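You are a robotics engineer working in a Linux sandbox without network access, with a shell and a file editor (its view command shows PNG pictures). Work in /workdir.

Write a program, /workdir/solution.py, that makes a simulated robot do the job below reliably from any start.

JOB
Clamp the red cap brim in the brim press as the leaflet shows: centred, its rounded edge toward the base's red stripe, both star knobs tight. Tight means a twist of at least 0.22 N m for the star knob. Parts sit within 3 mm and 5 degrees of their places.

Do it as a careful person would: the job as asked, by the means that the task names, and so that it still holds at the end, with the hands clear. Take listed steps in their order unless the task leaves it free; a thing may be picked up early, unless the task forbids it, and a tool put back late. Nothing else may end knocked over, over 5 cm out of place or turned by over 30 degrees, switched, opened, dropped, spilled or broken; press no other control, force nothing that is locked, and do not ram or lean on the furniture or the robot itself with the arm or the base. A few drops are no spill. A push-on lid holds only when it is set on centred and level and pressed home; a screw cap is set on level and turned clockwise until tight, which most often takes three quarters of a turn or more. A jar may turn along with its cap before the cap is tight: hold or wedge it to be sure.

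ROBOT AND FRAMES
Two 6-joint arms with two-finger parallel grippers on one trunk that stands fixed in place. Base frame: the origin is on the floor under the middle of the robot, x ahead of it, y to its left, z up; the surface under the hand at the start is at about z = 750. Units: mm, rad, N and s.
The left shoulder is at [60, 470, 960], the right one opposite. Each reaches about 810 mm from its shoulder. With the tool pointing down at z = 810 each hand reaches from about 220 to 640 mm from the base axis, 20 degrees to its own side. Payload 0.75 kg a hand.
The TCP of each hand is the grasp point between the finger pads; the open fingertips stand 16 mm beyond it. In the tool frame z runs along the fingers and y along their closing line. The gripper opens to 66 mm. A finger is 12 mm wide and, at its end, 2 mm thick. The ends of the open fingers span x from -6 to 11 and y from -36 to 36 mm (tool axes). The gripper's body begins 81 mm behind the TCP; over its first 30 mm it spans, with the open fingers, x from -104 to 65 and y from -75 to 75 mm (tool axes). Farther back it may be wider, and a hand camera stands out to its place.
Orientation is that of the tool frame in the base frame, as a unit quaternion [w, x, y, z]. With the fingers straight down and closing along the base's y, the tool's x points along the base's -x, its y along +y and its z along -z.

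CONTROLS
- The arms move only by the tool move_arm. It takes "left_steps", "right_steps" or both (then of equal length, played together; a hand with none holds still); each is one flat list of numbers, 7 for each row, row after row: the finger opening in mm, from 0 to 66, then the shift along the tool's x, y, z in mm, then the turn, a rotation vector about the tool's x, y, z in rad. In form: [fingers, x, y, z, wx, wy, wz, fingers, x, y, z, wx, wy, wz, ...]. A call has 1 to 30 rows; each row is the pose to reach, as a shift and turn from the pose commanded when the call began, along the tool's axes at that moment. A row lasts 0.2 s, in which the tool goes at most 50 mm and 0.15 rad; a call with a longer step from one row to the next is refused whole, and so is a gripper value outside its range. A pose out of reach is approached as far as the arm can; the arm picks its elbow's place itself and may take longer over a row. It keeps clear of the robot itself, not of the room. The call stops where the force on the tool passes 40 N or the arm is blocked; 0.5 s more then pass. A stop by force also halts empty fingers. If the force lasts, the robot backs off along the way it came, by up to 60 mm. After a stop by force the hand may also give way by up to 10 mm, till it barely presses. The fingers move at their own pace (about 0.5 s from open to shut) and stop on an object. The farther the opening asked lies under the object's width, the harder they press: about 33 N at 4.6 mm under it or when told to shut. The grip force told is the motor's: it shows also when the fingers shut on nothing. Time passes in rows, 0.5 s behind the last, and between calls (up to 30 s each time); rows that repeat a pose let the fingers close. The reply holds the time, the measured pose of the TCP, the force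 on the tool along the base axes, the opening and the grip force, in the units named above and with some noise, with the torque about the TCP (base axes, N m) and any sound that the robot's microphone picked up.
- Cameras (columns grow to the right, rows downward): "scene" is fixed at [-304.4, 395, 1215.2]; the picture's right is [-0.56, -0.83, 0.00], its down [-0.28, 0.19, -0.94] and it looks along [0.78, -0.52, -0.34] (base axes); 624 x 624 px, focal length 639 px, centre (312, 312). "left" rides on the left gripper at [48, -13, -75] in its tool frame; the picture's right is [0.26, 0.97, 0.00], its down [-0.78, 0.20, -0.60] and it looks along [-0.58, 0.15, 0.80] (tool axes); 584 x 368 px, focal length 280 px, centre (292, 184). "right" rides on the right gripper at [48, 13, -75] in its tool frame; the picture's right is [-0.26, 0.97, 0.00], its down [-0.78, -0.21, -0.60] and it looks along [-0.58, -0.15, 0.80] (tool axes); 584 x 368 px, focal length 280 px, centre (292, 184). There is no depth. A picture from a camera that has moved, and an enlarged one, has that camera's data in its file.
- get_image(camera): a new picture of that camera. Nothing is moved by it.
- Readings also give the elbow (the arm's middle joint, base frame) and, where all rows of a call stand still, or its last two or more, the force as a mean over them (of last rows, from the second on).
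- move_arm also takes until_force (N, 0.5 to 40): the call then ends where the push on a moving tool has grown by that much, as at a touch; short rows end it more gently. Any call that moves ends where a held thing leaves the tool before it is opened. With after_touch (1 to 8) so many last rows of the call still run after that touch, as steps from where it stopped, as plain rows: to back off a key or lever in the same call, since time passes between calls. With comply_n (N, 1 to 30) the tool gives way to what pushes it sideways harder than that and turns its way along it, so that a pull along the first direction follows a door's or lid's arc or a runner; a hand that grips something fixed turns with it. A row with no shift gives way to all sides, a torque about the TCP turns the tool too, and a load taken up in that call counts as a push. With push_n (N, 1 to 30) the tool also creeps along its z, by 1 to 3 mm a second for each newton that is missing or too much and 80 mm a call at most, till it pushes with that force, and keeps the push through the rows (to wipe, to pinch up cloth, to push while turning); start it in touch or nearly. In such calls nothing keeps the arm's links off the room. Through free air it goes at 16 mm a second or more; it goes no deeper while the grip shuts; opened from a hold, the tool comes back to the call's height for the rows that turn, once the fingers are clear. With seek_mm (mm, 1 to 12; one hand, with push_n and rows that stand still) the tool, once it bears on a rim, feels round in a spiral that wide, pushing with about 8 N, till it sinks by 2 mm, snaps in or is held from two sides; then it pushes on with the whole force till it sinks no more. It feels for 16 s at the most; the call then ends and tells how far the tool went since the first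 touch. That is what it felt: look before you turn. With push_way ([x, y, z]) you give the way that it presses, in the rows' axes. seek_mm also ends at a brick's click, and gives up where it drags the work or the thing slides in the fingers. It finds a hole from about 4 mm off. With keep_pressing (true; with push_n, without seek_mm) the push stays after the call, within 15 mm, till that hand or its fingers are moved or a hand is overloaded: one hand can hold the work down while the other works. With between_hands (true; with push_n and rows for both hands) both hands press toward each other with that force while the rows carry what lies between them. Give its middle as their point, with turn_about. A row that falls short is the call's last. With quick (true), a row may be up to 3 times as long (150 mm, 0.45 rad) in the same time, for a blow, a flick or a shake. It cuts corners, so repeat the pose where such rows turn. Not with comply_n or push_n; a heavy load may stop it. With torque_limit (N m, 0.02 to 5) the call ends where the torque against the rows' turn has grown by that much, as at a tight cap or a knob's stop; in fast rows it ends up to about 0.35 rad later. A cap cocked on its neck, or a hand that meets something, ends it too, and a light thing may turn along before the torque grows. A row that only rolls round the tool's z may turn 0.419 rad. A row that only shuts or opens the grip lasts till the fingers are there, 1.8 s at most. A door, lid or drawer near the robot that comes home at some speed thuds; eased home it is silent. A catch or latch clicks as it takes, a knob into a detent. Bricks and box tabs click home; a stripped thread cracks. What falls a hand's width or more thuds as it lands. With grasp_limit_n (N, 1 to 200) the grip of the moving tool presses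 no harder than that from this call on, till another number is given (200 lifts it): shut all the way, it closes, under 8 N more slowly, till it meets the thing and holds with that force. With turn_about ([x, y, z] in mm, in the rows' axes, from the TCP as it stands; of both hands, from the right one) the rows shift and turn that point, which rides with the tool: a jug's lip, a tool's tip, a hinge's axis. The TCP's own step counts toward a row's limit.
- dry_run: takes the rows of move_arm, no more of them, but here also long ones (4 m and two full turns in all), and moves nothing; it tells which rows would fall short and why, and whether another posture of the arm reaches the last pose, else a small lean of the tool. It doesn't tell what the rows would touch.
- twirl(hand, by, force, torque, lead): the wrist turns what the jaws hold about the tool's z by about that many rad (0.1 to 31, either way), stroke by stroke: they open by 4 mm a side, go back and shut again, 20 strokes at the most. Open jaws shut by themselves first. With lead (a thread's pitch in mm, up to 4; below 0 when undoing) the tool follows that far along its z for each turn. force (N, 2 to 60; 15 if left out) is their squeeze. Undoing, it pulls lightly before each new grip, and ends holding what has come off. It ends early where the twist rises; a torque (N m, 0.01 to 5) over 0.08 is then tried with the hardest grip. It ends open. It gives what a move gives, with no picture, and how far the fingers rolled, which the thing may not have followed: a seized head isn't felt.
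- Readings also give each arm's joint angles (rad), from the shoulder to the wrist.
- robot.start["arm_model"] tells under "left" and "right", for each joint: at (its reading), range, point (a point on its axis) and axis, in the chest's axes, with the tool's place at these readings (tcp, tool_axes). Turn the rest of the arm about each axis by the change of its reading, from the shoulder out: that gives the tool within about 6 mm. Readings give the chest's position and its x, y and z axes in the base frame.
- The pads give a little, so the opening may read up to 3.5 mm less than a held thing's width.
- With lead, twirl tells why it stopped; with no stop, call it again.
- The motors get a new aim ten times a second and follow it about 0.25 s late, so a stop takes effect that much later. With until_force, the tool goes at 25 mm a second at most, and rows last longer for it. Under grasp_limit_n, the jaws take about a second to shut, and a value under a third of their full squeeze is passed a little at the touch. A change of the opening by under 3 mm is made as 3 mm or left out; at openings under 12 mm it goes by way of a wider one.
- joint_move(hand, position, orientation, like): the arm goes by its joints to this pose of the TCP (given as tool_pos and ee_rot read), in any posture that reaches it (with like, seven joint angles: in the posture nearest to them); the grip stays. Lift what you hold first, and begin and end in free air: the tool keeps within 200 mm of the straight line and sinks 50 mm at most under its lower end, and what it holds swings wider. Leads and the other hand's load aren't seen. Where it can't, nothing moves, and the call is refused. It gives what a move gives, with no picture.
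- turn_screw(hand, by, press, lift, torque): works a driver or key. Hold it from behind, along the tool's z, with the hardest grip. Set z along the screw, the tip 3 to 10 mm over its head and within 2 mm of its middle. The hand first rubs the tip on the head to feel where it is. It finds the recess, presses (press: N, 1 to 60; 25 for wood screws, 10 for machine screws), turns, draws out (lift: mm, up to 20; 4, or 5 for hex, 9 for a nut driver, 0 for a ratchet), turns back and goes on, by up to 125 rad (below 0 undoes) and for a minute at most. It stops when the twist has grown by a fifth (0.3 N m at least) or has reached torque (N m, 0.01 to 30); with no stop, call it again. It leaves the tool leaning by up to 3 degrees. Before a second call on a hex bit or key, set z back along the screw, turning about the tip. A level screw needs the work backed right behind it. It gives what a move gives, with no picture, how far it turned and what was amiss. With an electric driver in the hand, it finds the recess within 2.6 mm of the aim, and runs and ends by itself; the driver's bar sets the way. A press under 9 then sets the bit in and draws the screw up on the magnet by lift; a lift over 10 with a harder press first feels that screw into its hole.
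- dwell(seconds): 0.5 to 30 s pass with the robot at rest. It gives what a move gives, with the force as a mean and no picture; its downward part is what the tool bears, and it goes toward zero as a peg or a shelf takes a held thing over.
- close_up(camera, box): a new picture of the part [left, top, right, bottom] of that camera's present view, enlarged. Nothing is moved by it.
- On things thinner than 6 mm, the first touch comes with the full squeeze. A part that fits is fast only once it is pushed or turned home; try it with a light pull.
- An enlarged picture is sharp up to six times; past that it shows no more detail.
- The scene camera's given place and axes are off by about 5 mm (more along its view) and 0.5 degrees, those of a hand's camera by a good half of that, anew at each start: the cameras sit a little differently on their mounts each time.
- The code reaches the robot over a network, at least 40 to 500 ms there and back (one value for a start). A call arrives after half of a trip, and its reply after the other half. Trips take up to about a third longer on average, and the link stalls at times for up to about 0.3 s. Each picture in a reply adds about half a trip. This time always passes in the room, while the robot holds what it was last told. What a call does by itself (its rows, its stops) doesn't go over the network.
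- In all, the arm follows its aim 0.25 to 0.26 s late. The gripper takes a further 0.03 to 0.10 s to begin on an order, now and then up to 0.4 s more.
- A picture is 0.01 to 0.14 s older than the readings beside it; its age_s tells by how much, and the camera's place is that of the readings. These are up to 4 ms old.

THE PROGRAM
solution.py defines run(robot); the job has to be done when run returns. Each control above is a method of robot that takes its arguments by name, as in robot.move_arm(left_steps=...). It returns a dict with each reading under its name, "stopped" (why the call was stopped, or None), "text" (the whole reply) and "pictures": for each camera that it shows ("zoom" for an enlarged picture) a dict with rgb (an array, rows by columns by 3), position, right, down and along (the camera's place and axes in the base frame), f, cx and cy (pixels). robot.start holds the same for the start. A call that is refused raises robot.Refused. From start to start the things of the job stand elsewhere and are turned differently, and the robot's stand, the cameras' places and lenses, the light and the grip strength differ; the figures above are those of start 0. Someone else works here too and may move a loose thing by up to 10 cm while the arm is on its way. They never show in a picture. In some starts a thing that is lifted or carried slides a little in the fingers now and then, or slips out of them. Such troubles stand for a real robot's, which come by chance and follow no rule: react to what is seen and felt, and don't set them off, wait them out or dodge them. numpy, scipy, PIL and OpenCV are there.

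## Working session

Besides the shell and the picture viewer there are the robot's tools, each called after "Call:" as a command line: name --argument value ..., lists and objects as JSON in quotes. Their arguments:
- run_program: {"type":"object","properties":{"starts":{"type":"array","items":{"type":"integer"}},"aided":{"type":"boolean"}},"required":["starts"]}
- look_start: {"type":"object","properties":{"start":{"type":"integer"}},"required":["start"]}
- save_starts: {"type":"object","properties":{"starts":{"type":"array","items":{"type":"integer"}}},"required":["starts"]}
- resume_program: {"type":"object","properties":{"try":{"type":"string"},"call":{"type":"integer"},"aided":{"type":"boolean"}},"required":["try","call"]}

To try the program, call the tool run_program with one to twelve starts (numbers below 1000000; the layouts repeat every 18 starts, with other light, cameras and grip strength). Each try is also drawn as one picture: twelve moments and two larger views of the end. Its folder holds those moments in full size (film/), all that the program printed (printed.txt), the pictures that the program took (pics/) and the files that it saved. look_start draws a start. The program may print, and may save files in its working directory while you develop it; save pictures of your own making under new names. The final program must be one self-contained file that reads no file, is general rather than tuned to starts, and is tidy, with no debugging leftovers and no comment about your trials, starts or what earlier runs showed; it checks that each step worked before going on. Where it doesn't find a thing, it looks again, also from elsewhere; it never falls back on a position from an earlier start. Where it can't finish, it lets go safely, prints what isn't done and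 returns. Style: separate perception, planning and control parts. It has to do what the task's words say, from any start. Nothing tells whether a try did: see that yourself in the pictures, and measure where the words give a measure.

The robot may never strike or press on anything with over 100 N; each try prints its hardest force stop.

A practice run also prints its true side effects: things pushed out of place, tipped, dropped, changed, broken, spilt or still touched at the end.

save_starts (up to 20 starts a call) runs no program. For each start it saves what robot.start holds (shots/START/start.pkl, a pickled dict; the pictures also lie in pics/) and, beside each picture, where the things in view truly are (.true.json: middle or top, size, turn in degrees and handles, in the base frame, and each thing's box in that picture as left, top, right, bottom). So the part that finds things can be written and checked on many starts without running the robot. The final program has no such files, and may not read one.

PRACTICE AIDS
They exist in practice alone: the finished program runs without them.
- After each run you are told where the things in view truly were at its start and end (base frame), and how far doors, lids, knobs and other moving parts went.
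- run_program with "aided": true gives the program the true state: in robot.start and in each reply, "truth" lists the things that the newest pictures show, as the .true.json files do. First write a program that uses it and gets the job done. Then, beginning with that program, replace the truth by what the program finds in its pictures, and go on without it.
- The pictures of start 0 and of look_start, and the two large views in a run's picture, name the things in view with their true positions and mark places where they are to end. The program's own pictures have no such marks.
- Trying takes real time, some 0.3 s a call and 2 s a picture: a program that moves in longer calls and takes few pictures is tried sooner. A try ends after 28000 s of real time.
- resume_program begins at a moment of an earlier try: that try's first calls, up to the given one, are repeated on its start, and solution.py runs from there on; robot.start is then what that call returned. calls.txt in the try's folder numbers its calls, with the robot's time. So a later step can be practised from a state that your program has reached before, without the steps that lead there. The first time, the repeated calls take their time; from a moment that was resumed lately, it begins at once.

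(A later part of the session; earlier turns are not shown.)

```bash
cd /workdir; awk -F'[][ ]' '$2>=125 && $2<=165' runs/029_start115/trace.txt | cut -c1-170
```

```text
[125 274s] FILL lower mould
[125 274s] PRINT    miss lower mould [-209.8  159.    17.3] [-83.7  39.6 -39.2]
[125 274s] ROLL_OVER lower mould left  66.0 
[126 282s]   at left [429.9 279.5 899.5] miss [-1.2  0.9 -0.8] tilt 1 F [-6.1, 4.4, -0.5] op 65.9
[127 282s] see left 127 pres81 pres89 B90 B99 lowe100 brim100 slee95 star96 star91 wash63 wash56
[128 285s]   at left [429.8 278.4 851.1] miss [-1.2 -0.6  0.1] tilt 1 F [0.0, 0.1, 1.8] op 65.9
[129 285s] see left 129 pres70 pres74 B96 B98 lowe100 brim100
[130 288s]   at left [429.2 278.9 811.6] miss [-1.7 -0.   1.1] tilt 0 F [1.0, -0.3, 2.3] op 65.9
[132 291s]   at left [428.6 279.4 859.7] miss [-0.7  0.3 -1.6] tilt 0 F [-0.1, -0.4, -6.2] op 49.6
[133 295s]   at left [535.3 125.4 819.3] miss [-2.2  1.2  0.2] tilt 66 F [-5.3, 8.6, 0.8] op 49.6
[134 297s]   at left [536.3 124.6 795. ] miss [-1.4 -0.   0.8] tilt 66 F [-6.7, 7.4, 3.7] op 49.6
[136 300s]   at left [510.1 109.9 799.7] miss [-0.2  0.4  0.1] tilt 66 F [7.0, -8.6, -5.5] op 65.5
[137 302s]   at left [510.4 109.5 878.5] miss [ 0.2 -0.5 -1.1] tilt 66 F [6.0, -9.1, -3.8] op 65.5
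[137 302s] REFIND lower mould []
[138 306s]   at left [448.6 111.5 919.1] miss [-1.4  0.5 -0.9] tilt 0 F [0.3, 0.3, -3.3] op 65.5
[140 311s]   at left [517.3  50.1 917.7] miss [-2.7 -0.9 -2.3] tilt 28 F [-0.9, 1.2, 1.7] op 65.5
[143 319s]   at left [520.2 172.3 918.6] miss [ 0.2  1.3 -1.4] tilt 29 F [-9.6, 9.8, -0.4] op 65.5
[144 319s] see left 139 leaf98 B100 B93 brim95
[144 319s] see left 141 pres70 pres73 leaf100 B95 B100 slee100 star94 wash65 wash44
[144 319s] see left 144 pres91 pres93 leaf95 B52 brim95
[144 319s] cand lower mould 93@[551, 140, 775] 16@[572, 105, 774]
[144 319s] see left 139 leaf99 B100 B100 lowe98 brim95
[144 319s] see left 141 pres82 pres81 leaf100 B95 B100 lowe97 slee100 star94 wash75 wash42
[144 319s] see left 144 pres95 leaf100 B52 lowe100 brim95
[144 319s] PRINT    miss lower mould [-11.4 221.  -14.3] [-0.1 -0.2  3.4]
[144 319s] PRINT    miss lower mould [-11.4 221.  -14.3] [-0.1 -0.2  3.4]
[144 319s] TAKE lower mould left 
[145 325s]   at left [543.5 150.  873.3] miss [-1.5 -0.1 -0.3] tilt 7 F [1.8, -2.2, -2.0] op 65.5
[146 325s] see left 146 pres52 pres57 leaf92 B86 pres61 lowe100
[147 328s]   at left [545.7 148.  820.6] miss [-2.2  3.8 -3.4] tilt 7 F [-9.5, 5.9, 2.3] op 65.5
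[148 328s] see left 148 leaf96 B85 B100 lowe100
[149 331s]   at left [551.  139.8 782.9] miss [ 0.1  0.4 -0.9] tilt 7 F [-9.9, 6.5, 2.2] op 65.5
[151 334s]   at left [551.  138.2 831. ] miss [-1.4 -0.2 -2. ] tilt 8 F [0.8, -0.4, -6.4] op 45.5
[152 334s] see left 152 leaf94 lowe99
[152 334s] SET_DOWN lower mould lower mould
[153 338s]   at left [351.1  33.2 827.8] miss [-4.8 -1.6  0.1] tilt 9 F [0.2, -1.3, -0.4] op 45.5
[154 338s] see left 154 pres95 B98 uppe98 lowe95 slee70 slee93 wash83 wash33
[155 341s]   at left [356.4  36.1 798.9] miss [1.  0.9 2.4] tilt 9 F [-0.8, -0.4, 2.5] op 45.5
[156 341s] see left 156 pres94 B90 uppe100 lowe99 slee75 slee100 wash61 wash57
[156 341s] LET_GO lower mould lower mould
[158 345s]   at left [355.7  37.2 842.4] miss [-0.5  1.1 -1.2] tilt 9 F [-0.5, 0.0, -3.8] op 62.5
[159 345s] see left 159 pres92 leaf100 B99 uppe92 lowe99 slee72 slee94 wash77 wash58
[159 345s] PRINT    miss lower mould [ 0.9  0.2 -0.4] [ 0.2 -0.1 -0.1]
[159 345s] FILL brim
[159 345s] PRINT    miss brim [-186.7  284.3  -10.3] [  0.2   0.1 -27.6]
[159 345s] TAKE brim left 
[160 349s]   at left [534.7 325.1 903. ] miss [ 2.4  2.8 -1.2] tilt 0 F [0.1, 0.3, -4.5] op 65.9
[161 349s] see left 161 pres56 lowe100 pres64 pres58 leaf100 B100 B95 lowe100 brim100 wash65
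[162 352s]   at left [533.6 323.3 853.4] miss [ 1.6  0.7 -1.1] tilt 0 F [1.2, -0.2, 2.5] op 65.9
[163 352s] see left 163 pres54 pres60 pres54 leaf100 B100 B97 pres56 brim100
[164 354s]   at left [533.2 323.4 814.1] miss [1.  0.7 0.1] tilt 0 F [1.3, 0.1, 1.8] op 65.9
```

```bash
cd /workdir && cp -r src src_bak_ctx10 && cat src/28_colour.py src/30_vision.py
```

```text
# ======================================================================================
# Perception: colours
# ======================================================================================

# For each material, the mean of (log brightness, log red/green, log green/blue) relative
# to the table top, and the lower triangle of the root of their covariance.
COLOURS = {
    "table": ((-0.05, 0.00, 0.00), (0.220, 0.003, 0.019, 0.002, 0.008, 0.018)),
    "board": ((-0.31, 0.18, 0.41), (0.260, -0.008, 0.026, -0.028, 0.028, 0.036)),
    "mould": ((-0.48, 0.32, 0.48), (0.260, -0.029, 0.030, -0.054, 0.040, 0.042)),
    "stripe": ((-0.72, 0.80, 0.11), (0.180, -0.100, 0.120, -0.011, 0.011, 0.028)),
    "brim": ((-0.83, 0.90, -0.10), (0.230, -0.050, 0.070, 0.000, -0.011, 0.028)),
    "steel": ((-0.71, -0.09, 0.02), (0.200, 0.011, 0.022, 0.008, 0.004, 0.020)),
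    "black": ((-1.25, -0.03, 0.05), (0.280, -0.004, 0.034, -0.003, 0.016, 0.038)),
    "white": ((0.05, 0.00, 0.13), (0.300, -0.032, 0.038, -0.040, 0.045, 0.024)),
    "zinc": ((-0.20, -0.03, 0.09), (0.220, 0.001, 0.019, -0.004, 0.007, 0.019)),
    "brass": ((-0.75, 0.22, 0.75), (0.350, -0.010, 0.060, -0.030, 0.040, 0.130)),
}
# Scales of the table's own variety: in shade, from warm to cool light, and across that.
TABLE_TINTS = ((0.9, 0, 0), (0, 6, 6), (0, 12.5, -12.5))
HUES = np.array([[1 / 3, 1 / 3, 1 / 3], [1, -1, 0], [0, 1, -1]], np.float32)


def hues(rgb):
    return np.log(cv2.GaussianBlur(rgb.astype(np.float32), (0, 0), 0.8) + 3) @ HUES.T


def materials(rgb, table):
    """The probability of each material at each pixel, given the hues of the table top."""
    features = (hues(rgb) - np.float32(table)).reshape(-1, 3).T
    odds = {}
    for name, (mean, triangle) in COLOURS.items():
        root = np.zeros((3, 3), np.float32)
        root[np.tril_indices(3)] = triangle
        distance = np.square(np.linalg.inv(root) @ (features - np.float32(mean)[:, None])).sum(0)
        odds[name] = (1 + distance / 8) ** -5.5 / root.diagonal().prod()
    total = sum(odds.values()) + 0.3
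    return {name: (value / total).reshape(rgb.shape[:2]).astype(np.float16) for name, value in odds.items()}


def table_hues(samples):
    """The commonest colour among the brighter, less yellow samples of the work area."""
    bright = samples[samples[:, 0] > np.quantile(samples[:, 0], 0.4)]
    warmth = bright[:, 1] + bright[:, 2]
    mode = np.median(bright[warmth < np.quantile(warmth, 0.4)], axis=0)
    for _ in range(10):
        weights = np.exp(-0.5 * np.square((samples - mode) / (0.3, 0.04, 0.04)).sum(1))
        mode = weights @ samples / weights.sum()
    return mode


# ======================================================================================
# Perception: pictures
# ======================================================================================

OPPONENT = np.array([[1 / 3, 1 / 3, 1 / 3], [1.2, -1.2, 0], [0.6, 0.6, -1.2]], np.float32)


class View:
    """A picture, with the readings of both arms when it was taken."""

    def __init__(self, camera, picture, joints, openings):
        self.camera, self.joints, self.openings = camera, joints, openings
        self.rgb = np.asarray(picture["rgb"])
        self.f = picture["f"]
        self.centre = np.array([picture["cx"], picture["cy"]]) - 0.5
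        self.size = np.array(self.rgb.shape[1::-1])
        self.table = np.zeros(3)
        self.mask(())

    def project(self, points):
        return points[..., :2] / np.maximum(points[..., 2:], 1) * self.f + self.centre

    def may_show(self, mesh, T):
        """Whether a solid at this pose in the camera's axes is in or near the picture."""
        points = carry(T, mesh.vertices)
        pixels = self.project(points[points[:, 2] > 15])
        return len(pixels) > 0 and (pixels.max(0) > 0).all() and (pixels.min(0) < self.size).all()

    def uncovered(self, solids):
        """The pixels off the border that none of these (mesh, pose in the camera's axes) cover."""
        free = np.ones(self.rgb.shape[:2], np.uint8)
        for mesh, T in solids:
            corners = carry(T, mesh.vertices)[mesh.faces]
            for triangle in self.project(corners[corners[..., 2].min(1) > 1]):
                cv2.fillConvexPoly(free, np.round(triangle).astype(np.int32), 0)
        return cv2.erode(free, np.ones((5, 5), np.uint8), borderValue=0)

    def mask(self, solids):
        self.free, self.maps = self.uncovered(solids), {}

    def index(self, pixels, level=0):
        """Flat indices of the nearest pixels in the picture shrunk by `level` halvings."""
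        width, height = self.size >> level
        spot = ((pixels + 0.5) * ((width, height) / self.size)).astype(np.int32)
        return np.clip(spot[..., 1], 0, height - 1) * width + np.clip(spot[..., 0], 0, width - 1)

    def is_free(self, pixels):
        return self.free.ravel()[self.index(pixels)] > 0

    def shows(self, points, near):
        """How well the picture shows these points in the camera's axes; best up to the distance `near`."""
        return self.is_free(self.project(points)) * np.minimum(1, (near / norm(points)) ** 3)

    def shrunk(self, image, level):
        return cv2.resize(image, tuple(self.size >> level), interpolation=cv2.INTER_AREA)

    @cached_property
    def tones(self):
        """Brightness and two colour differences, with about the same grain at all levels."""
        return cv2.GaussianBlur(np.sqrt(self.rgb.astype(np.float32) + 4) @ OPPONENT.T, (0, 0), 0.6)

    @cached_property
    def faint(self):
        """The step in tone that just stands out from the grain."""
        return max(0.15, 2.5 * np.median(norm(self.tones[::4, 2::4] - self.tones[::4, :-2:4])))

    def share(self, colours):
        """How likely each pixel shows one of these materials."""
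        if "materials" not in self.maps:
            self.maps["materials"] = materials(self.rgb, self.table)
        return sum(self.maps["materials"][name].astype(np.float32) for name in colours)

    def rim_map(self, colours, level):
        """Per pixel, four bytes that `rim_weights` turns into the evidence for an outline."""
        if (colours, level) not in self.maps:
            gx, gy = slopes(self.shrunk(self.tones, level))
            xx, yy, xy = (gx * gx).sum(2), (gy * gy).sum(2), (gx * gy).sum(2)
            edge = np.dstack([xx - yy, 2 * xy]) / (xx + yy + 0.5 ** 2)[..., None]
            step = -np.dstack(slopes(self.shrunk(self.share(colours), level)))
            free = self.shrunk(self.free.astype(np.float32), level) > 0.99
            free = cv2.erode(free.astype(np.uint8), np.ones((3, 3), np.uint8), borderValue=0)
            packed = np.round(np.dstack([edge, step]).clip(-1, 1) * 127) * free[..., None]
            self.maps[colours, level] = packed.astype(np.int8).reshape(-1, 4)
        return self.maps[colours, level]

    def edges_near(self, pixels, normals, reach):
        """How far along each normal the likeliest edge lies, and how distinct it is (0 to 1)."""
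        half = int(np.ceil(2.5 * reach)) + 2
        steps = np.arange(-half, half + 1)
        along = normals[:, ::-1] * (1, -1)
        grid = (pixels[:, None, None] + along[:, None, None] * np.array([-1.5, 0, 1.5])[:, None, None]
                + normals[:, None, None] * steps[:, None]).astype(np.float32)
        tones = cv2.remap(self.tones, grid.reshape(len(pixels), -1, 2), None, cv2.INTER_LINEAR,
                          borderMode=cv2.BORDER_REPLICATE).reshape(len(pixels), 3, -1, 3).mean(1)
        step = norm(tones[:, 2:] - tones[:, :-2])
        before, here, after = step[:, :-2], step[:, 1:-1], step[:, 2:]
        peak = (here >= before) & (here > after) & (here > self.faint)
        merit = peak * np.minimum(here, 2) * np.exp(-0.5 * (steps[2:-2] / reach) ** 2)
        best = np.arange(len(pixels)), merit.argmax(1)
        bend = np.minimum(before - 2 * here + after, -1e-6)
        distance = (steps[2:-2] + 0.5 * (before - after) / bend)[best]
        return distance * peak[best], peak[best] * np.minimum(here[best] / (3 * self.faint), 1)


def slopes(image):
    return cv2.Sobel(image, cv2.CV_32F, 1, 0) / 4, cv2.Sobel(image, cv2.CV_32F, 0, 1) / 4


def rim_weights(normals):
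    """An outline shows as an edge across its normal, and as the end of the thing's colour."""
    x, y = normals.T
    return np.c_[x * x - y * y, 2 * x * y, x, y].astype(np.float32) / (2 * 127)


def hidden(points, solids):
    """Which points lie behind one of the solids (mesh, pose), all in the camera's axes."""
    out = np.zeros(len(points), bool)
    rays = points / points[:, 2:]
    for mesh, T in solids:
        vertices = carry(T, mesh.vertices)
        near = ~out & (points[:, 2] > vertices[:, 2].min())
        if vertices[:, 2].min() > 5:
            spread = vertices / vertices[:, 2:]
            near &= ((rays >= spread.min(0)) & (rays <= spread.max(0))).all(1)
        if near.any():
            a, b, c = np.moveaxis(vertices[mesh.faces], 1, 0)
            sides = np.stack([np.cross(b, c), np.cross(c, a), np.cross(a, b)])
            volume = (a * sides[0]).sum(1)
            front = volume < -1e-6
            parts = (sides[:, front] / volume[front, None]) @ rays[near].T
            out[near] = ((parts.min(0) > 1e-9) & (parts.sum(0) * (points[near, 2] - 0.4) > 1)).any(0)
    return out


# ======================================================================================
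# Perception: fitting a known shape to pictures
# ======================================================================================

HALO = 0.25   # pixels by which a camera may make a whole outline seem wider or narrower


@dataclass
class Sight:
    """A view, the pose of its camera, and the other solids in the camera's axes."""
    view: View
    camera: np.ndarray
    solids: list


class Outline:
    """Points along those edges of a thing at pose T that a camera would see."""

    def __init__(self, kind, T, sight, count):
        mesh, self.view, self.back = kind.mesh, sight.view, inv(sight.camera)
        seen = self.back @ T
        facing = ((inv(seen)[:3, 3] - mesh.vertices[mesh.faces[:, 0]]) * mesh.normals).sum(1) > 0
        first, second = facing[mesh.edge_faces].T
        chosen = np.flatnonzero((first != second) | (mesh.creased & first & second))
        start, end = np.moveaxis(mesh.vertices[mesh.edges[chosen]], 1, 0)
        lengths = np.cumsum(norm(end - start))
        distance = max(norm(carry(seen, mesh.middle))[0] - mesh.radius / 2, 40)
        gap = max(2.5 * distance / self.view.f, lengths[-1] / count)
        marks = np.arange(gap / 2, lengths[-1], gap)
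        on = np.searchsorted(lengths, marks)
        self.tangents = unit(end - start)[on]
        self.points = end[on] - self.tangents * (lengths[on] - marks)[:, None]
        self.rim = (first != second)[chosen][on]
        outward = mesh.normals[mesh.edge_faces[chosen][on]].sum(1)
        across = np.cross(self.points - inv(seen)[:3, 3], self.tangents)
        self.tangents *= np.where((across * outward).sum(1) < 0, -1, 1)[:, None]
        self.keep((carry(seen, self.points)[:, 2] > 15) & kind.plain(self.points))
        self.keep(~hidden(carry(seen, self.points), [(mesh, seen)] + sight.solids))
        self.place(T)

    def keep(self, which):
        self.points, self.tangents, self.rim = self.points[which], self.tangents[which], self.rim[which]

    def place(self, T):
        """Pixels, outward normals, and the slope of each point's move along its normal by twist."""
        seen = self.back @ T
        points = carry(seen, self.points)
        across = np.cross(points, self.tangents @ seen[:3, :3].T)
        across /= np.maximum(norm(across[:, :2]), 1e-9)[:, None]
        self.pixels, self.normals = self.view.project(points), across[:, :2]
        self.scale = self.view.f / np.maximum(points[:, 2], 1)
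        slope = across * self.scale[:, None] @ seen[:3, :3]
        self.slopes = np.c_[slope, np.cross(self.points, slope)]

    def evidence(self, colours, poses, level):
        """For each of many poses, the summed evidence for the rim."""
        pixels = self.view.project(carry((self.back @ poses).astype(np.float32),
                                         self.points[self.rim].astype(np.float32)))
        found = self.view.rim_map(colours, level)[self.view.index(pixels, level)]
        return found.reshape(len(poses), -1) @ rim_weights(self.normals[self.rim]).ravel()


@dataclass
class Fit:
    """A fitted pose. A twist x from it costs x'Hx / 2 - g'x, with H information and g pull."""
    pose: np.ndarray
    information: np.ndarray = field(default_factory=lambda: np.zeros((6, 6)))
    pull: np.ndarray = field(default_factory=lambda: np.zeros(6))
    points: int = 0        # points of the rim in view
    match: float = 0.0     # the share of them that lie on an edge
    enough: float = 0.55

    @property
    def good(self):
        return self.points >= 20 and self.match >= self.enough


def search(kind, sights, T, spread):
    """The pose whose rim best agrees with the pictures, among those the covariance allows."""
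    outlines = [Outline(kind, T, sight, 260) for sight in sights]
    outlines = [outline for outline in outlines if outline.rim.sum() > 5]
    if not outlines:
        return T
    slopes = np.vstack([outline.slopes[outline.rim] for outline in outlines])
    root = np.linalg.cholesky(spread)
    motion = (slopes @ root).T @ (slopes @ root) / len(slopes)
    blur = np.sqrt(np.trace(motion))
    if blur < 1.0:
        return T
    extent = max(np.ptp(outline.pixels, axis=0).min() for outline in outlines)
    top = int(np.clip(np.log2(min(blur / 2, extent / 7) + 1e-9), 0, 3))
    draw = np.random.default_rng(0).standard_normal
    trials = np.vstack([np.zeros(6), draw((int(np.clip(100 * (blur / 2 ** top) ** 2, 200, 3000)), 6))])
    for level in np.repeat(np.arange(top, -1, -1), 2):
        poses = T @ nudge(trials @ root.T)
        merit = sum(outline.evidence(kind.colours, poses, level) for outline in outlines)
        best = trials[np.argsort(0.5 * (trials ** 2).sum(1) - 150 * merit / len(slopes))[:20]]
        jitter = np.linalg.cholesky(np.linalg.inv(4 * np.eye(6) + motion / (0.45 * 2 ** level) ** 2))
        trials = np.vstack([best, np.repeat(best, 15, 0) + draw((300, 6)) @ jitter.T])
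    return T @ nudge(root @ best[0])


def fit(kind, sights, guess, spread):
    """Fit a thing's edges to the pictures, from a guess with this covariance of twist."""
    T = search(kind, sights, guess, spread)
    stiffness = np.linalg.inv(spread)
    for reach in (2.0, 1.5, 1.2, 1.0, 1.0):
        if reach in (2.0, 1.2):
            outlines = [Outline(kind, T, sight, 700) for sight in sights]
            for outline in outlines:
                outline.keep(outline.view.is_free(outline.pixels))
        result, matched = Fit(T), 0
        for outline in (outline for outline in outlines if len(outline.points)):
            outline.place(T)
            slack = max(1.0, 0.25 * np.median(outline.scale))
            miss, clear = outline.view.edges_near(outline.pixels, outline.normals, reach * slack)
            weight = clear * np.where(outline.rim, 1, 0.5) / (1 + (miss / (0.6 * reach * slack)) ** 2) ** 2
            weight /= (0.4 * slack) ** 2 * max(1, weight.sum() / 25)
            terms = np.c_[outline.slopes, miss, outline.rim]
            sums = terms.T @ (terms * weight[:, None])
            sums -= np.outer(sums[7], sums[7]) / (sums[7, 7] + HALO ** -2)
            result.information += sums[:6, :6]
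            result.pull += sums[:6, 6]
            result.points += outline.rim.sum()
            matched += (outline.rim & (clear > 0) & (np.abs(miss) < 0.9 * slack)).sum()
        result.match = matched / max(result.points, 1)
        if kind.round:
            result.information[5] = result.information[:, 5] = result.pull[5] = 0
        T = T @ nudge(np.linalg.solve(result.information + stiffness,
                                      result.pull - stiffness @ offset(guess, T)))
    return result


def colour_match(kind, sights, T):
    """How well the visible surface of a thing at pose T shows the colours it should."""
    points, normals = kind.surface
    agreed, counted = np.zeros((2, len(kind.coats)))
    for sight in sights:
        seen = inv(sight.camera) @ T
        spots = carry(seen, points)
        pixels = sight.view.project(spots)
        facing = -(unit(spots) * (normals @ seen[:3, :3].T)).sum(1)
        weights = np.where(facing > 0.2, facing, 0) * sight.view.is_free(pixels)
        weights[weights > 0] *= ~hidden(spots[weights > 0], [(kind.mesh, seen)] + sight.solids)
        for i, (colours, where) in enumerate(kind.coats):
            share = sight.view.share(colours).ravel()[sight.view.index(pixels)]
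            agreed[i] += (weights * share)[where(points)].sum()
            counted[i] += weights[where(points)].sum()
    return (agreed / np.maximum(counted, 1e-9)) @ np.sqrt(counted) / max(np.sqrt(counted).sum(), 1e-9)


# ======================================================================================
# Perception: searching the table for a kind of thing by its colours
# ======================================================================================

class Grid:
    """Square cells over a part of the table; maps on it are indexed [x, y]."""

    def __init__(self, low, high, cell):
        self.low, self.cell = np.array(low, float), cell
        self.shape = tuple(((high - self.low) // cell).astype(int) + 1)

    def index(self, points):
        cells = np.nan_to_num(np.round((points[..., :2] - self.low) / self.cell)).astype(int)
        return np.clip(cells[..., 0], 0, self.shape[0] - 1), np.clip(cells[..., 1], 0, self.shape[1] - 1)

    def point(self, i, j):
        return self.low + self.cell * np.stack([i, j], -1)

    def sample(self, sight, image, height):
        """A picture's values at the cells raised to this height; zero behind the camera."""
        view = sight.view
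        lens = np.array([[view.f, 0, view.centre[0]], [0, view.f, view.centre[1]], [0, 0, 1]])
        cells = np.array([[0, self.cell, self.low[0]], [self.cell, 0, self.low[1]], [0, 0, height], [0, 0, 1]])
        mapping = lens @ inv(sight.camera)[:3] @ cells
        i, j = np.ogrid[:self.shape[0], :self.shape[1]]
        ahead = mapping[2, 0] * j + mapping[2, 1] * i + mapping[2, 2] > 20
        return ahead * cv2.warpPerspective(image, mapping, self.shape[::-1],
                                           flags=cv2.INTER_LINEAR | cv2.WARP_INVERSE_MAP)


def disc(radius):
    return cv2.getStructuringElement(cv2.MORPH_ELLIPSE, (2 * int(radius) + 1,) * 2)


class ColourVolume:
    """For layers of cells above the table, how much of a colour all pictures show there."""
    LAYER = 7.0

    def __init__(self, sights, grid):
        self.sights, self.grid, self.layers, self.shares = sights, grid, {}, {}

    def layer(self, colours, number):
        if (colours, number) not in self.layers:
            if colours not in self.shares:
                self.shares[colours] = [s.view.free * (s.view.share(colours) if colours else np.float32(1))
                                        for s in self.sights]
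            total = sum(self.grid.sample(sight, share, TABLE + number * self.LAYER)
                        for sight, share in zip(self.sights, self.shares[colours]))
            self.layers[colours, number] = total / (self.layer((), number) + 0.3) if colours else total
        return self.layers[colours, number]

    def mean(self, colours, points):
        """For each cell, the mean share at these points taken relative to it."""
        total = np.zeros(self.grid.shape, np.float32)
        for x, y, z in points:
            i, j = int(round(x / self.grid.cell)), int(round(y / self.grid.cell))
            values = self.layer(colours, int(round((z - TABLE) / self.LAYER)))
            target = total[max(-i, 0):max(len(total) - i, 0), max(-j, 0):max(total.shape[1] - j, 0)]
            target += values[max(i, 0):, max(j, 0):][:target.shape[0], :target.shape[1]]
        return total / len(points)

    def proposals(self, kind, count, allowed=True, floor=None):
        """Likely (score, roll, yaw, x, y) of a kind: its colours inside, and not around it."""
        points, normals = kind.surface
        out = []
        for roll, period in kind.rests:
            T = kind.resting(roll, 0, 0, 0, floor or TABLE + (BOARD_TOP + kind.lifts[-1]) / 2)
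            upward = (normals @ T[:3, :3].T)[:, 2] > -0.5
            patches = [(colours, carry(T, points[where(points) & upward])) for colours, where in kind.coats]
            weights = np.sqrt([len(spots) for _, spots in patches if len(spots)]) ** (1 + kind.small)
            patches = [(colours, spots[::len(spots) // 24 + 1]) for colours, spots in patches if len(spots)]
            corners = carry(T, kind.mesh.vertices)
            rays = turn_z(np.arange(16) * WHOLE / 16 + 0.2)[:, :3, 0]
            reach = ((np.abs(corners[:, :2]).max(0) + 9) / np.abs(rays[:, :2])).min(1)
            around = rays * reach[:, None] + Z * corners[:, 2].mean()
            yaws = np.arange(0, max(period, 0.01), np.clip(7 / kind.mesh.radius, 0.1, WHOLE / 12))
            scores = np.array([np.average([self.mean(colours, carry(turn, spots)) for colours, spots in patches], 0, weights)
                               - 0.6 * self.mean(kind.colours, carry(turn, around)) for turn in turn_z(yaws)])
            best = scores.max(0) * allowed
            peaks = np.argwhere((best == ndimage.maximum_filter(best, 7)) & (best > 0.08))
            out += [(best[i, j], roll, yaws[scores[:, i, j].argmax()], *self.grid.point(i, j)) for i, j in peaks]
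        return sorted(out, reverse=True)[:count]
```

```bash
cd /workdir && cat src/35_world.py
```

```text
# ======================================================================================
# Perception: one estimate of where the things, the hands and the cameras truly are
# ======================================================================================

@dataclass(eq=False)
class Thing:
    """A thing, with its pose in its parent: the room (None), a hand or another thing."""
    kind: Kind
    parent: object
    local: np.ndarray
    slot: slice = None
    prior: tuple = None
    plainness: float = 1.0   # how well its edges show in this light


def spread_of(kind, T, across, up, tilt, yaw):
    """The covariance of twist for these deviations, in the parent's axes about the middle."""
    about = adjoint(inv(T) @ shift(*carry(T, kind.mesh.middle)[0]))
    return about @ np.diag(np.square([across, across, up, tilt, tilt, yaw])) @ about.T


class World:
    """An iterated Kalman filter over the things' poses and the errors of arms and cameras.

    An arm's errors are the pose of its stand, joint offsets, flex under its own weight,
    the camera's mount, and a slack that is renewed as the arm moves.
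    """

    ARM_ERRORS = {"stand": [4, 4, 4, 0.012, 0.012, 0.001], "joints": [0.035] * 6,
                  "flex": [1e-6, 0.015, 0.015, 0.006, 0.006, 1e-6], "slack": [0.001] * 6,
                  "mount": [2.7, 2.7, 4.5, 0.006, 0.006, 0.006]}
    SCENE_ERROR = [5, 5, 9, 0.009, 0.009, 0.009]
    SIGHTING_ERROR = np.diag(np.square([0.1] * 3 + [0.0005] * 3))

    def __init__(self, start):
        self.arms = {hand: Kinematics(start, hand) for hand in HANDS}
        errors = {(hand, name): size for hand in HANDS for name, size in self.ARM_ERRORS.items()}
        errors["scene", "mount"] = self.SCENE_ERROR
        self.slots = {key: slice(6 * i, 6 * i + 6) for i, key in enumerate(errors)}
        self.sizes = np.concatenate(list(errors.values()))
        self.cov = np.diag(self.sizes ** 2)
        self.errors = np.zeros(len(self.cov))
        self.mounts = {name: camera_pose(picture) for name, picture in start["pictures"].items()}
        for hand in HANDS:
            self.mounts[hand] = inv(self.arms[hand].start_tool) @ self.mounts[hand]
        self.last_joints = {hand: self.arms[hand].read(start) for hand in HANDS}
        self.things = []

    def all(self, kind):
        return [thing for thing in self.things if thing.kind is kind]

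    def missing(self, kind):
        """How many are still to be found: there are two of each small thing, and one of the others."""
        return 1 + kind.small - len(self.all(kind))

    # ---- poses

    def error(self, *key):
        return self.errors[self.slots[key]]

    def stand(self, hand):
        at = shift(*self.arms[hand].shoulder)
        return at @ nudge(self.error(hand, "stand")) @ inv(at)

    def bend(self, hand, q):
        """How far the true joint angles lie from those read."""
        return (self.error(hand, "joints") + self.error(hand, "slack")
                + self.error(hand, "flex") * self.arms[hand].loads(q))

    def tool(self, hand, q):
        """The true tool poses for these joint readings."""
        return self.stand(hand) @ self.arms[hand].tool(q + self.bend(hand, q))

    def joints_for(self, hand, T):
        """The joint readings for these true tool poses; NaN beyond the reach."""
        q = self.arms[hand].solve(inv(self.stand(hand)) @ T)
        return q - self.bend(hand, q - self.error(hand, "joints"))

    def mount(self, camera):
        return self.mounts[camera] @ nudge(self.error(camera, "mount"))

    def pose(self, what, joints=None):
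        """The pose in the room of a thing or a hand."""
        if what is None:
            return np.eye(4)
        if isinstance(what, Thing):
            return self.pose(what.parent, joints) @ what.local
        return self.tool(what, (joints or self.last_joints)[what])

    def camera(self, view):
        return self.pose(view.camera if view.camera in HANDS else None, view.joints) @ self.mount(view.camera)

    def motion(self, what, joints):
        """How each entry of the state moves a thing or a hand, as twists in the room."""
        if isinstance(what, Thing):
            out = self.motion(what.parent, joints)
            if what.slot:
                out[:, what.slot] = adjoint(self.pose(what, joints))
            return out
        out = np.zeros((6, len(self.cov)))
        if what in HANDS:
            arm, q = self.arms[what], joints[what]
            screws = adjoint(self.stand(what)) @ arm.screws(q + self.bend(what, q))
            out[:, self.slots[what, "stand"]] = adjoint(shift(*arm.shoulder))
            out[:, self.slots[what, "joints"]] = out[:, self.slots[what, "slack"]] = screws
            out[:, self.slots[what, "flex"]] = screws * arm.loads(q)
        return out

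    def relative(self, view, thing):
        """A thing's pose in a camera, and how the state moves it there (in the thing's axes)."""
        T, camera = self.pose(thing, view.joints), self.camera(view)
        motion = self.motion(thing, view.joints) - self.motion(view.camera, view.joints)
        motion[:, self.slots[view.camera, "mount"]] -= adjoint(camera)
        return inv(camera) @ T, adjoint(inv(T)) @ motion

    # ---- changes

    def add(self, kind, local, spread, parent=None):
        thing = Thing(kind, parent, local, slice(len(self.cov), len(self.cov) + 6))
        self.cov = np.pad(self.cov, (0, 6))
        self.things.append(thing)
        self.put(thing, parent, local, spread)
        return thing

    def put(self, thing, parent, local, spread):
        """Forget what was known of a thing's pose and take this instead."""
        thing.parent, thing.local, thing.prior = parent, local, (local, spread)
        self.cov[thing.slot] = self.cov[:, thing.slot] = 0
        self.cov[thing.slot, thing.slot] = spread

    def redefine(self, thing, twin):
        """Take other axes for a thing that looks the same in them."""
        thing.local = thing.local @ twin
        self.cov[thing.slot] = adjoint(inv(twin)) @ self.cov[thing.slot]
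        self.cov[:, thing.slot] = self.cov[:, thing.slot] @ adjoint(inv(twin)).T

    def loosen(self, thing, spread):
        self.cov[thing.slot, thing.slot] += spread

    def follow(self, joints):
        """Take new joint readings; the farther an arm went, the less of its slack remains."""
        for hand in HANDS:
            kept = np.exp(-norm(joints[hand] - self.last_joints[hand]) / 0.4)
            slot = self.slots[hand, "slack"]
            self.errors[slot] *= kept
            self.cov[slot] *= kept
            self.cov[:, slot] *= kept
            self.cov[slot, slot] += (1 - kept ** 2) * np.diag(np.square(self.ARM_ERRORS["slack"]))
        self.last_joints = dict(joints)

    def correct(self, step):
        self.errors += step[:len(self.errors)]
        for thing in self.things:
            thing.local = thing.local @ nudge(step[thing.slot])

    def absorb(self, view, thing, found):
        """Update the state with a fit whose pose is in the camera's axes."""
        total = np.zeros(len(self.cov))
        for _ in range(3):
            T, slope = self.relative(view, thing)
            lever = self.cov @ slope.T
            gain = np.linalg.inv(np.eye(6) + found.information @ (slope @ lever + self.SIGHTING_ERROR))
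            step = lever @ gain @ (found.pull - found.information @ (offset(found.pose, T) - slope @ total))
            self.correct(step - total)
            total = step
        self.cov -= lever @ gain @ found.information @ lever.T
        self.cov = (self.cov + self.cov.T) / 2

    def slack_in(self, slope):
        """The covariance of a sighting's twist that no lasting error of the arms explains."""
        columns = [slope[:, self.slots[hand, "slack"]] * self.ARM_ERRORS["slack"] for hand in HANDS]
        return sum(part @ part.T for part in columns) + self.SIGHTING_ERROR

    def adjust(self, sightings, tolerances):
        """Solve afresh from the priors and many (view, thing, fit); odd ones lose their weight."""
        count = len(self.errors)
        for tolerance in tolerances:
            information, pull = np.zeros_like(self.cov), np.zeros(len(self.cov))
            information[:count, :count], pull[:count] = np.diag(self.sizes ** -2), -self.errors / self.sizes ** 2
            for thing in self.things:
                stiffness = information[thing.slot, thing.slot] = np.linalg.inv(thing.prior[1])
                pull[thing.slot] = -stiffness @ offset(thing.prior[0], thing.local)
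            for view, thing, found in sightings:
                T, slope = self.relative(view, thing)
                gain = np.linalg.inv(np.eye(6) + found.information @ self.slack_in(slope) * tolerance ** 2)
                for hand in HANDS:
                    slope[:, self.slots[hand, "slack"]] = 0
                miss = offset(found.pose, T)
                gain *= found.match ** 2 / (1 + miss @ gain @ found.information @ miss / 12)
                information += slope.T @ gain @ found.information @ slope
                pull += slope.T @ gain @ (found.pull - found.information @ miss)
            self.cov = np.linalg.inv(information)
            self.correct(self.cov @ pull)


def camera_pose(picture):
    axes = [picture["right"], picture["down"], picture["along"]]
    return pose(square_up(np.transpose(axes)), picture["position"])
```

```bash
cd /workdir && cat src/40_eyes.py
```

```text
# ======================================================================================
# Perception: looking, tracking and finding
# ======================================================================================

WORK_AREA = ((STAND_FRONT, -520), (770, 560))
TABLE_GRID = Grid((0, -700), (1000, 760), 2)


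def area_round(point, radius):
    return np.clip([point[:2] - radius, point[:2] + radius], *WORK_AREA)


class Eyes:
    """Takes pictures and keeps the world's estimate in step with them."""

    def __init__(self, link, world):
        self.link, self.world = link, world
        self.tables, self.fingers = {}, []
        self.known = np.zeros(TABLE_GRID.shape, bool)
        self.edge = STAND_FRONT   # where the table begins

    def look(self, camera):
        return self.view_of(camera, self.link.call("get_image", camera=camera)["pictures"][camera], self.link.reply)

    def view_of(self, camera, picture, reply):
        arms = self.world.arms
        joints = {hand: arms[hand].read(reply) for hand in HANDS}
        if camera in HANDS:
            exact = arms[camera].solve(camera_pose(picture) @ inv(self.world.mounts[camera]))
            if np.abs(exact - joints[camera]).max() < 0.02:
                joints[camera] = exact
        view = View(camera, picture, joints, {hand: reply[hand + "_opening"] for hand in HANDS})
        self.prepare(view)
        return view

    def prepare(self, view):
        """Mask the camera's own fingers and set its white balance."""
        view.table = self.tables.get(view.camera, view.table)
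        if view.camera in HANDS:
            back = inv(self.world.mount(view.camera))
            view.mask([(hull, back @ shift(y=side * view.openings[view.camera] / 2))
                       for side, hull in FINGER_HULLS.items()])

    def sight(self, view, without=None):
        """What may hide a thing in this view: the other things, the other grippers and the robot's stand."""
        world = self.world
        camera = world.camera(view)
        solids = [(thing.kind.mesh, world.pose(thing, view.joints))
                  for thing in world.things if thing is not without] + [(STAND, shift())]
        for hand in sorted(set(HANDS) - {view.camera}):
            tool = world.pose(hand, view.joints)
            solids += [(GRIPPER_BODY, tool)] + [(hull, tool @ shift(y=side * view.openings[hand] / 2))
                                                for side, hull in FINGER_HULLS.items()]
        return Sight(view, camera, [(mesh, inv(camera) @ T) for mesh, T in solids])

    # ---- things whose place is about known

    def measure(self, view, thing, doubt=0.0):
        """Fit a thing where it is expected; doubt widens the search by so many times the slack."""
        world = self.world
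        T, slope = world.relative(view, thing)
        if not view.may_show(thing.kind.mesh, T):
            return Fit(T)
        solids = self.sight(view, thing).solids if thing.slot else []
        spread = 1.5 * slope @ world.cov @ slope.T + doubt ** 2 * world.slack_in(slope) + world.SIGHTING_ERROR
        found = fit(thing.kind, [Sight(view, np.eye(4), solids)], T, spread)
        return replace(found, enough=found.enough * thing.plainness)

    def remeasure(self, view, thing, moved, found, spread, enough):
        """A fit that allows for `moved` lying off by this covariance, if it matches well enough."""
        before = self.world.cov.copy()
        self.world.loosen(moved, spread)
        wider = self.measure(view, thing)
        if wider.points >= 20 and wider.match > enough:
            return wider
        self.world.cov = before
        return found

    def refit(self, view, thing, moved, found, limit):
        """A better fit than one under the limit, if `moved` was pushed; a long thing may also be off lengthwise."""
        if found.match < limit:
            found = self.remeasure(view, thing, moved, found, pushed(moved), max(found.match + 0.15, 0.7))
        if found.match < 0.92 and found.points >= 40 and thing.kind in RIGID:
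            lengthwise = np.diag(np.square([5.0, 0, 0, 0, 0, 0]))
            found = self.remeasure(view, thing, moved, found, lengthwise, max(found.match + 0.07, 0.8))
        return found

    def track_press(self, view, base, doubted, limit):
        """The press moves as one, so it is placed by the long part of it that fits best. Gives that part's fit."""
        fits = {part: self.measure(view, part) for part in self.world.things
                if part is base or (part.parent is base and part.kind in RIGID and part not in doubted)}
        for part in sorted(fits, key=lambda part: -fits[part].match * min(fits[part].points, 80)):
            if fits[part].points >= 20 and (found := self.refit(view, part, base, fits[part], limit)).good:
                self.world.absorb(view, part, found)
                return {part: found}
        return {}

    def digest(self, view, focus=None, without=None):
        """Update all that a picture shows, the press first. Gives the fit of each thing in view."""
        base, press = next(iter(self.world.all(BASE)), None), {}
        if base is not None and base is not without:
            press = self.track_press(view, base, (focus, without), 0.8 if base is focus else 0.6)
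        seen = dict(press)
        for thing in sorted(self.world.things, key=lambda thing: -thing.kind.mesh.radius):
            if thing in seen or (without and without in (thing, thing.parent)):
                continue
            found = self.measure(view, thing)
            if found.points < 20 or (thing is base and press and not found.good):
                continue
            if thing is not base and (thing is focus or thing.kind is BRIM or thing.parent is not base):
                loose = thing.parent not in HANDS and found.points >= 40
                found = self.refit(view, thing, thing, found, 0.8 if thing is focus else 0.5 * loose)
            seen[thing] = found
            if found.good:
                self.world.absorb(view, thing, found)
        return seen

    def finger_sightings(self, view):
        """The fingertips tell how the camera sits on its hand."""
        view.mask(())
        fingers = [Thing(kind, view.camera, shift(y=side * view.openings[view.camera] / 2))
                   for side, kind in FINGERS.items()]
        return [(view, finger, self.measure(view, finger)) for finger in fingers]

    # ---- things whose place is not known

    def floors_under(self, points):
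        """The heights of the table, the boards and the base's plate under these points."""
        heights = np.full(len(points), TABLE)
        for thing in self.world.things:
            if thing.kind in (BRIM_BOARD, CLAMP_BOARD, BASE):
                local = carry(inv(self.world.pose(thing)), points)
                over = (np.abs(local) < thing.kind.mesh.vertices.max(0))[:, :2].all(1)
                heights[over] = TABLE + (PLATE_TOP if thing.kind is BASE else BOARD_TOP)
        return np.unique(heights)

    def best_sights(self, sights, kind, T, count):
        """The sights that show most of a thing at pose T."""
        def shown(sight):
            points = carry(inv(sight.camera) @ T, kind.surface[0][::10])
            free = sight.view.is_free(sight.view.project(points)) & (points[:, 2] > 20)
            free[free] = ~hidden(points[free], sight.solids)
            return free.mean() ** 2 * sight.view.f / norm(points.mean(0))

        merits = np.array([shown(sight) for sight in sights])
        return [sights[i] for i in np.argsort(-merits)[:count] if merits[i] > 0.1 * merits.max()]

    def coverage(self, views, points):
        """How many good pictures there are of each point."""
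        return sum((view.shows(carry(inv(self.world.camera(view)), points), 250) for view in views),
                   np.zeros(len(points)))

    def open_table(self, points):
        """Which points lie over the table and clear of the leaflet, whose drawings look like the things."""
        clear = points[..., 0] > self.edge
        for leaflet in self.world.all(LEAFLET):
            local = carry(inv(self.world.pose(leaflet)), points)
            clear &= (np.abs(local[..., 0]) > 215) | (local[..., 1] < -102)
        return clear

    def restings(self, kind, roll, yaw, x, y):
        """The poses of a thing that lies like this, on each floor or holder that is there."""
        for floor in self.floors_under(carry(kind.resting(roll, yaw, x, y, TABLE), kind.surface[0])):
            for lift in kind.lifts if floor == TABLE + BOARD_TOP else (0,):
                yield kind.resting(roll, yaw, x, y, floor + lift)

    def hunches(self, kind, sights, area, count, without):
        """Resting poses where the colours suggest a thing of this kind, or where a holder would offer it."""
        grid = Grid(area[0] - 32, area[1] + 32, 4 if kind.small else 6)
        cells = np.dstack([grid.point(*np.indices(grid.shape)), np.full(grid.shape, TABLE)])
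        volume, allowed = ColourVolume(sights, grid), self.open_table(cells).astype(float)
        for thing in self.world.things:
            if kind.small and thing is not without and set(thing.kind.colours) & set(kind.colours):
                allowed[grid.index(carry(self.world.pose(thing), thing.kind.cloud))] *= 0.6
        proposals = volume.proposals(kind, 4 + count * (len(kind.rests) + 2), allowed)
        for merit, *place in proposals:
            if merit > 0.4 * proposals[min(count, len(proposals)) - 1][0]:
                yield from self.restings(kind, *place)
        for mould in self.world.all(UPPER) if kind.small else ():
            top = self.world.pose(mould) @ shift(z=BAR_TOP)
            over = (np.abs(carry(inv(top), cells)[..., :2]) < (130, 20)).all(-1)
            for _, *place in volume.proposals(kind, 6, over, top[2, 3]) if over.any() else ():
                yield kind.resting(*place, top[2, 3])
        for board in self.world.all(CLAMP_BOARD) if kind is WASHER else ():
            for (*_, x, y), way in itertools.product(board.kind.holders, (1, -1)):
                yield self.world.pose(board) @ shift(way * x, way * y, BOARD_TOP + kind.lifts[-1])

    def variants(self, kind, T):
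        """The other ways in which a thing could lie at or close by the place of pose T."""
        x, y, z = kind.middle_at(T)
        yield from T @ shift(np.array([-12, 12]))
        for roll, period in kind.rests:
            for yaw in heading(T[:3, 0]) + np.arange(0, max(period - 0.01, 0.01), WHOLE / 12 if kind.small else HALF):
                if z < TABLE + 60:
                    yield from self.restings(kind, roll, yaw, x, y)
                else:
                    yield kind.resting(roll, yaw, x, y, carry(T, kind.mesh.vertices)[:, 2].min())

    def scored(self, kind, sights, guesses):
        """The fitted poses, each after its score for edges and colours."""
        for T in guesses:
            chosen = self.best_sights(sights, kind, T, 4)
            tilt = 0.13 if kind.leans else 0.03
            found = fit(kind, chosen, T, spread_of(kind, T, 4, 3, tilt, 0.08 + 2 / kind.mesh.radius))
            if found.points >= 20 and self.open_table(kind.middle_at(found.pose)[None])[0]:
                yield found.match * (0.3 + 0.7 * colour_match(kind, chosen, found.pose)), found.pose

    def distinct(self, kind, scored, without=None):
        """The scored poses, best first, that lie clear of one another and of known things."""
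        rivals = [thing for thing in self.world.things if thing is not without
                  and (thing.kind is kind or (not thing.parent and thing.kind.small and kind.small))]
        taken = [(point, 7 if thing.parent else 16) for thing in rivals
                 for point in carry(self.world.pose(thing), np.outer((0.3, 1, 1.7), thing.kind.mesh.middle))]
        out = []
        for score, T in sorted(scored, key=lambda entry: -entry[0]):
            if all(norm((kind.middle_at(T) - other)[:2]) > apart for other, apart in taken):
                out.append((score, T))
                taken.append((kind.middle_at(T), 16))
        return out

    def candidates(self, kind, views, area, count, without=None, guesses=()):
        """Scored poses of a kind in an area, best first; a doubtful one among the first few is tried all ways."""
        sights = [self.sight(view, without) for view in views]
        hunches = self.hunches(kind, sights, area, count + len(self.world.all(kind)), without)
        scored = list(self.scored(kind, sights, (*guesses, *hunches)))
        for score, T in self.distinct(kind, scored, without)[:count]:
            if score < kind.sure_score + 0.1:
                scored += self.scored(kind, sights, self.variants(kind, T))
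        return self.distinct(kind, scored, without)

    # ---- the first look round

    def balance(self, views):
        """Each camera's white balance, from the colour of the table top."""
        x, y = np.mgrid[250:600:6, -350:400:6].reshape(2, -1)
        points = np.c_[x, y, np.full(len(x), TABLE)]
        for camera in sorted({view.camera for view in views}):
            samples = []
            for view in (view for view in views if view.camera == camera):
                pixels = view.project(carry(inv(self.world.camera(view)), points))
                samples.append(hues(view.rgb).reshape(-1, 3)[view.index(pixels[view.is_free(pixels)])])
            self.tables[camera] = table_hues(np.vstack(samples))

    def find_boards(self, views):
        """The two largest patches of wood; the brim's board is the one with red over it."""
        sights = [self.sight(view) for view in views]
        volume = ColourVolume(sights, Grid(*WORK_AREA, 8))
        places = [np.array(place[3:]) for place in volume.proposals(BRIM_BOARD, 20)]
        places = places[:1] + [place for place in places if norm(place - places[0]) > 220][:1]
        if len(places) < 2:
            return False
        red = ndimage.uniform_filter(volume.layer(("brim",), 6), 25)
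        places.sort(key=lambda place: -red[volume.grid.index(place)])
        for kind, place in zip((BRIM_BOARD, CLAMP_BOARD), places):
            guesses = kind.resting(0, np.arange(8) * HALF / 8, *place, TABLE)
            chosen = self.best_sights(sights, kind, guesses[0], 3)
            merits = [sum(fit(kind, [sight], T, spread_of(kind, T, 20, 8, 0.03, 0.1)).match for sight in chosen)
                      for T in guesses]
            T = guesses[np.argmax(merits)]
            self.world.add(kind, T, spread_of(kind, T, 15, 0.2, 0.001, 0.12))
        return True

    def find_leaflet(self, views):
        """The large white sheet that faces the robot, with bare table before and beside it."""
        sights = [self.sight(view) for view in views]
        volume = ColourVolume(sights, Grid((400, -450), (1000, 500), 10))
        patches = (("white", [(x, z / 2 - 95, z) for x in range(-200, 201, 25) for z in (21, 70)]),
                   ("table", [(x, -115, 0) for x in range(-200, 201, 25)]),
                   ("table", [(x, y, 0) for x in (-235, 235) for y in (-80, -50)]))
        turns = shift(z=TABLE) @ turn_z(np.linspace(-0.6, 0.6, 19) - QUARTER)
        scores = np.array([np.prod([volume.mean((colour,), carry(turn, np.array(spots))) for colour, spots in patches], 0)
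                           for turn in turns])
        turn, i, j = np.unravel_index(scores.argmax(), scores.shape)
        T = shift(*volume.grid.point(i, j)) @ turns[turn]
        for size in (20, 8):
            T = fit(LEAFLET, sights, T, spread_of(LEAFLET, T, size, 0.2, 0.001, size / 200)).pose
        self.world.add(LEAFLET, T, spread_of(LEAFLET, T, 5, 0.2, 0.001, 0.03))

    def find_edge(self, views):
        """The table's near edge: the line along y on which the pictures agree in showing a step in tone."""
        nearest = min(carry(thing.local, thing.kind.mesh.vertices)[:, 0].min() for thing in self.world.things)
        grid = Grid((STAND_FRONT, -400), (max(nearest, STAND_FRONT) + 12, 400), 2)
        steps, seen = np.zeros((2,) + grid.shape)
        for sight in map(self.sight, views):
            free = sight.view.free * sight.view.uncovered(sight.solids)
            free = grid.sample(sight, cv2.erode(free, disc(4)).astype(np.float32), TABLE)
            tones = np.dstack([grid.sample(sight, tone, TABLE) for tone in cv2.split(sight.view.tones)])
            step = norm(cv2.blur(slopes(tones)[1], (9, 1))) / sight.view.faint
            steps += free * ndimage.maximum_filter1d(step ** 2 / (step ** 2 + 1), 3, 0)
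            seen += free
        profile = steps.sum(1) / (seen.sum(1) + 300)
        if profile.max() > 0.45:
            self.edge = grid.point(profile.argmax(), 0)[0]

    def home(self, kind):
        """Where a kind of thing is first looked for: at its board, and the base between the boards."""
        brim, clamp = (self.world.all(board)[0].local[:3, 3] for board in (BRIM_BOARD, CLAMP_BOARD))
        return (brim + clamp) / 2 if kind is BASE else brim if kind in (LOWER, BRIM) else clamp

    def find(self, kinds, views, doubt):
        """Add what is missing of these kinds, and calibrate; where two claim one place, the likelier has it."""
        world = self.world
        kinds = [kind for kind in kinds if world.missing(kind)]
        found = [(score, kind, T) for kind in kinds
                 for score, T in self.candidates(kind, views, area_round(self.home(kind), 270), world.missing(kind))]
        for score, kind, T in sorted(found, key=lambda entry: -entry[0]):
            if score > kind.sure_score and world.missing(kind) and self.distinct(kind, [(score, T)]):
                world.add(kind, *found_at(kind, T))
        if kinds:
            self.calibrate(views, doubt)

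    def calibrate(self, views, doubt):
        """Fit all known things in all views, then solve for everything together."""
        sightings = self.fingers + [(view, thing, self.measure(view, thing, doubt))
                                    for view in views for thing in self.world.things]
        self.world.adjust([entry for entry in sightings if entry[2].good], np.geomspace(doubt, 1, 5))

    def find_landmarks(self, views):
        """Set up the cameras and find the boards. Gives whether both were found."""
        self.fingers = []
        for hand in HANDS:
            self.fingers += max((self.finger_sightings(view) for view in views if view.camera == hand),
                                key=lambda sightings: sum(found.match for *_, found in sightings))
        self.world.adjust(self.fingers, (1, 1))
        for _ in range(2):
            for view in views:
                self.prepare(view)
            self.balance(views)
        return self.find_boards(views)

    def find_all(self, views):
        """Calibrate on the large things, then find the small ones."""
        for doubt in (8, 5):
            self.calibrate(views, doubt)
        self.find((BASE, BRIM), views, 3)
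        self.find((LOWER, UPPER), views, 3)
        self.find_leaflet(views)
        self.find_edge(views)
        self.find((KNOB, SLEEVE, WASHER), views, 2)
        self.find((BASE, BRIM, LOWER, UPPER), views, 3)
        self.find((KNOB, SLEEVE, WASHER), views, 2)
        self.turn_boards()
        self.chart(views)

    def turn_boards(self):
        """A board looks the same after half a turn; what it offers shows where its holders are."""
        for board_kind, kind in ((BRIM_BOARD, BRIM), (CLAMP_BOARD, WASHER)):
            for board in self.world.all(board_kind):
                holders = np.array(board_kind.holders)[:, 3:]
                places = np.reshape([(inv(board.local) @ thing.local)[:2, 3] for thing in self.world.all(kind)], (-1, 1, 2))
                if norm(places + holders).min(initial=99) < norm(places - holders).min(initial=99):
                    self.world.redefine(board, turn_z(HALF))

    def chart(self, views):
        """Mark as known the cells that show bare table, and those under and close to known things."""
        seen, bare = np.zeros((2,) + TABLE_GRID.shape)
        for view in views:
            sight = self.sight(view)
            free = view.free * view.uncovered(sight.solids)
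            tint = (hues(view.rgb) - view.table) @ np.array(TABLE_TINTS).T
            seen += TABLE_GRID.sample(sight, free.astype(np.float32), TABLE)
            bare += TABLE_GRID.sample(sight, (free * (norm(tint) < 1)).astype(np.float32), TABLE)
        covered = np.zeros(TABLE_GRID.shape, np.uint8)
        for thing in self.world.things:
            covered[TABLE_GRID.index(carry(self.world.pose(thing), thing.kind.cloud))] = 1
        known = cv2.dilate(covered, disc(7)) | ((bare > 0.5 * seen) & (seen > 0.5))
        self.known |= cv2.morphologyEx(known, cv2.MORPH_CLOSE, disc(6)) > 0
        self.known[:TABLE_GRID.index(np.array([self.edge, 0]))[0]] = False


def pushed(thing):
    """The covariance of twist of a thing that may have been pushed a little over the table."""
    return spread_of(thing.kind, thing.local, 5, 0.2, 0.001, min(4 / thing.kind.mesh.radius, 0.3))


def found_at(kind, T):
    """The pose and covariance with which a thing that was just found enters the estimate."""
    if kind is BASE:
        T = kind.resting(0, heading(T[:3, 0]), *T[:2, 3], TABLE)
        return T, spread_of(kind, T, 4, 0.2, 0.001, 0.03)
    return T, spread_of(kind, T, 3, 3, 0.08 if kind.leans else 0.03, 0.05 + 1 / kind.mesh.radius)
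```

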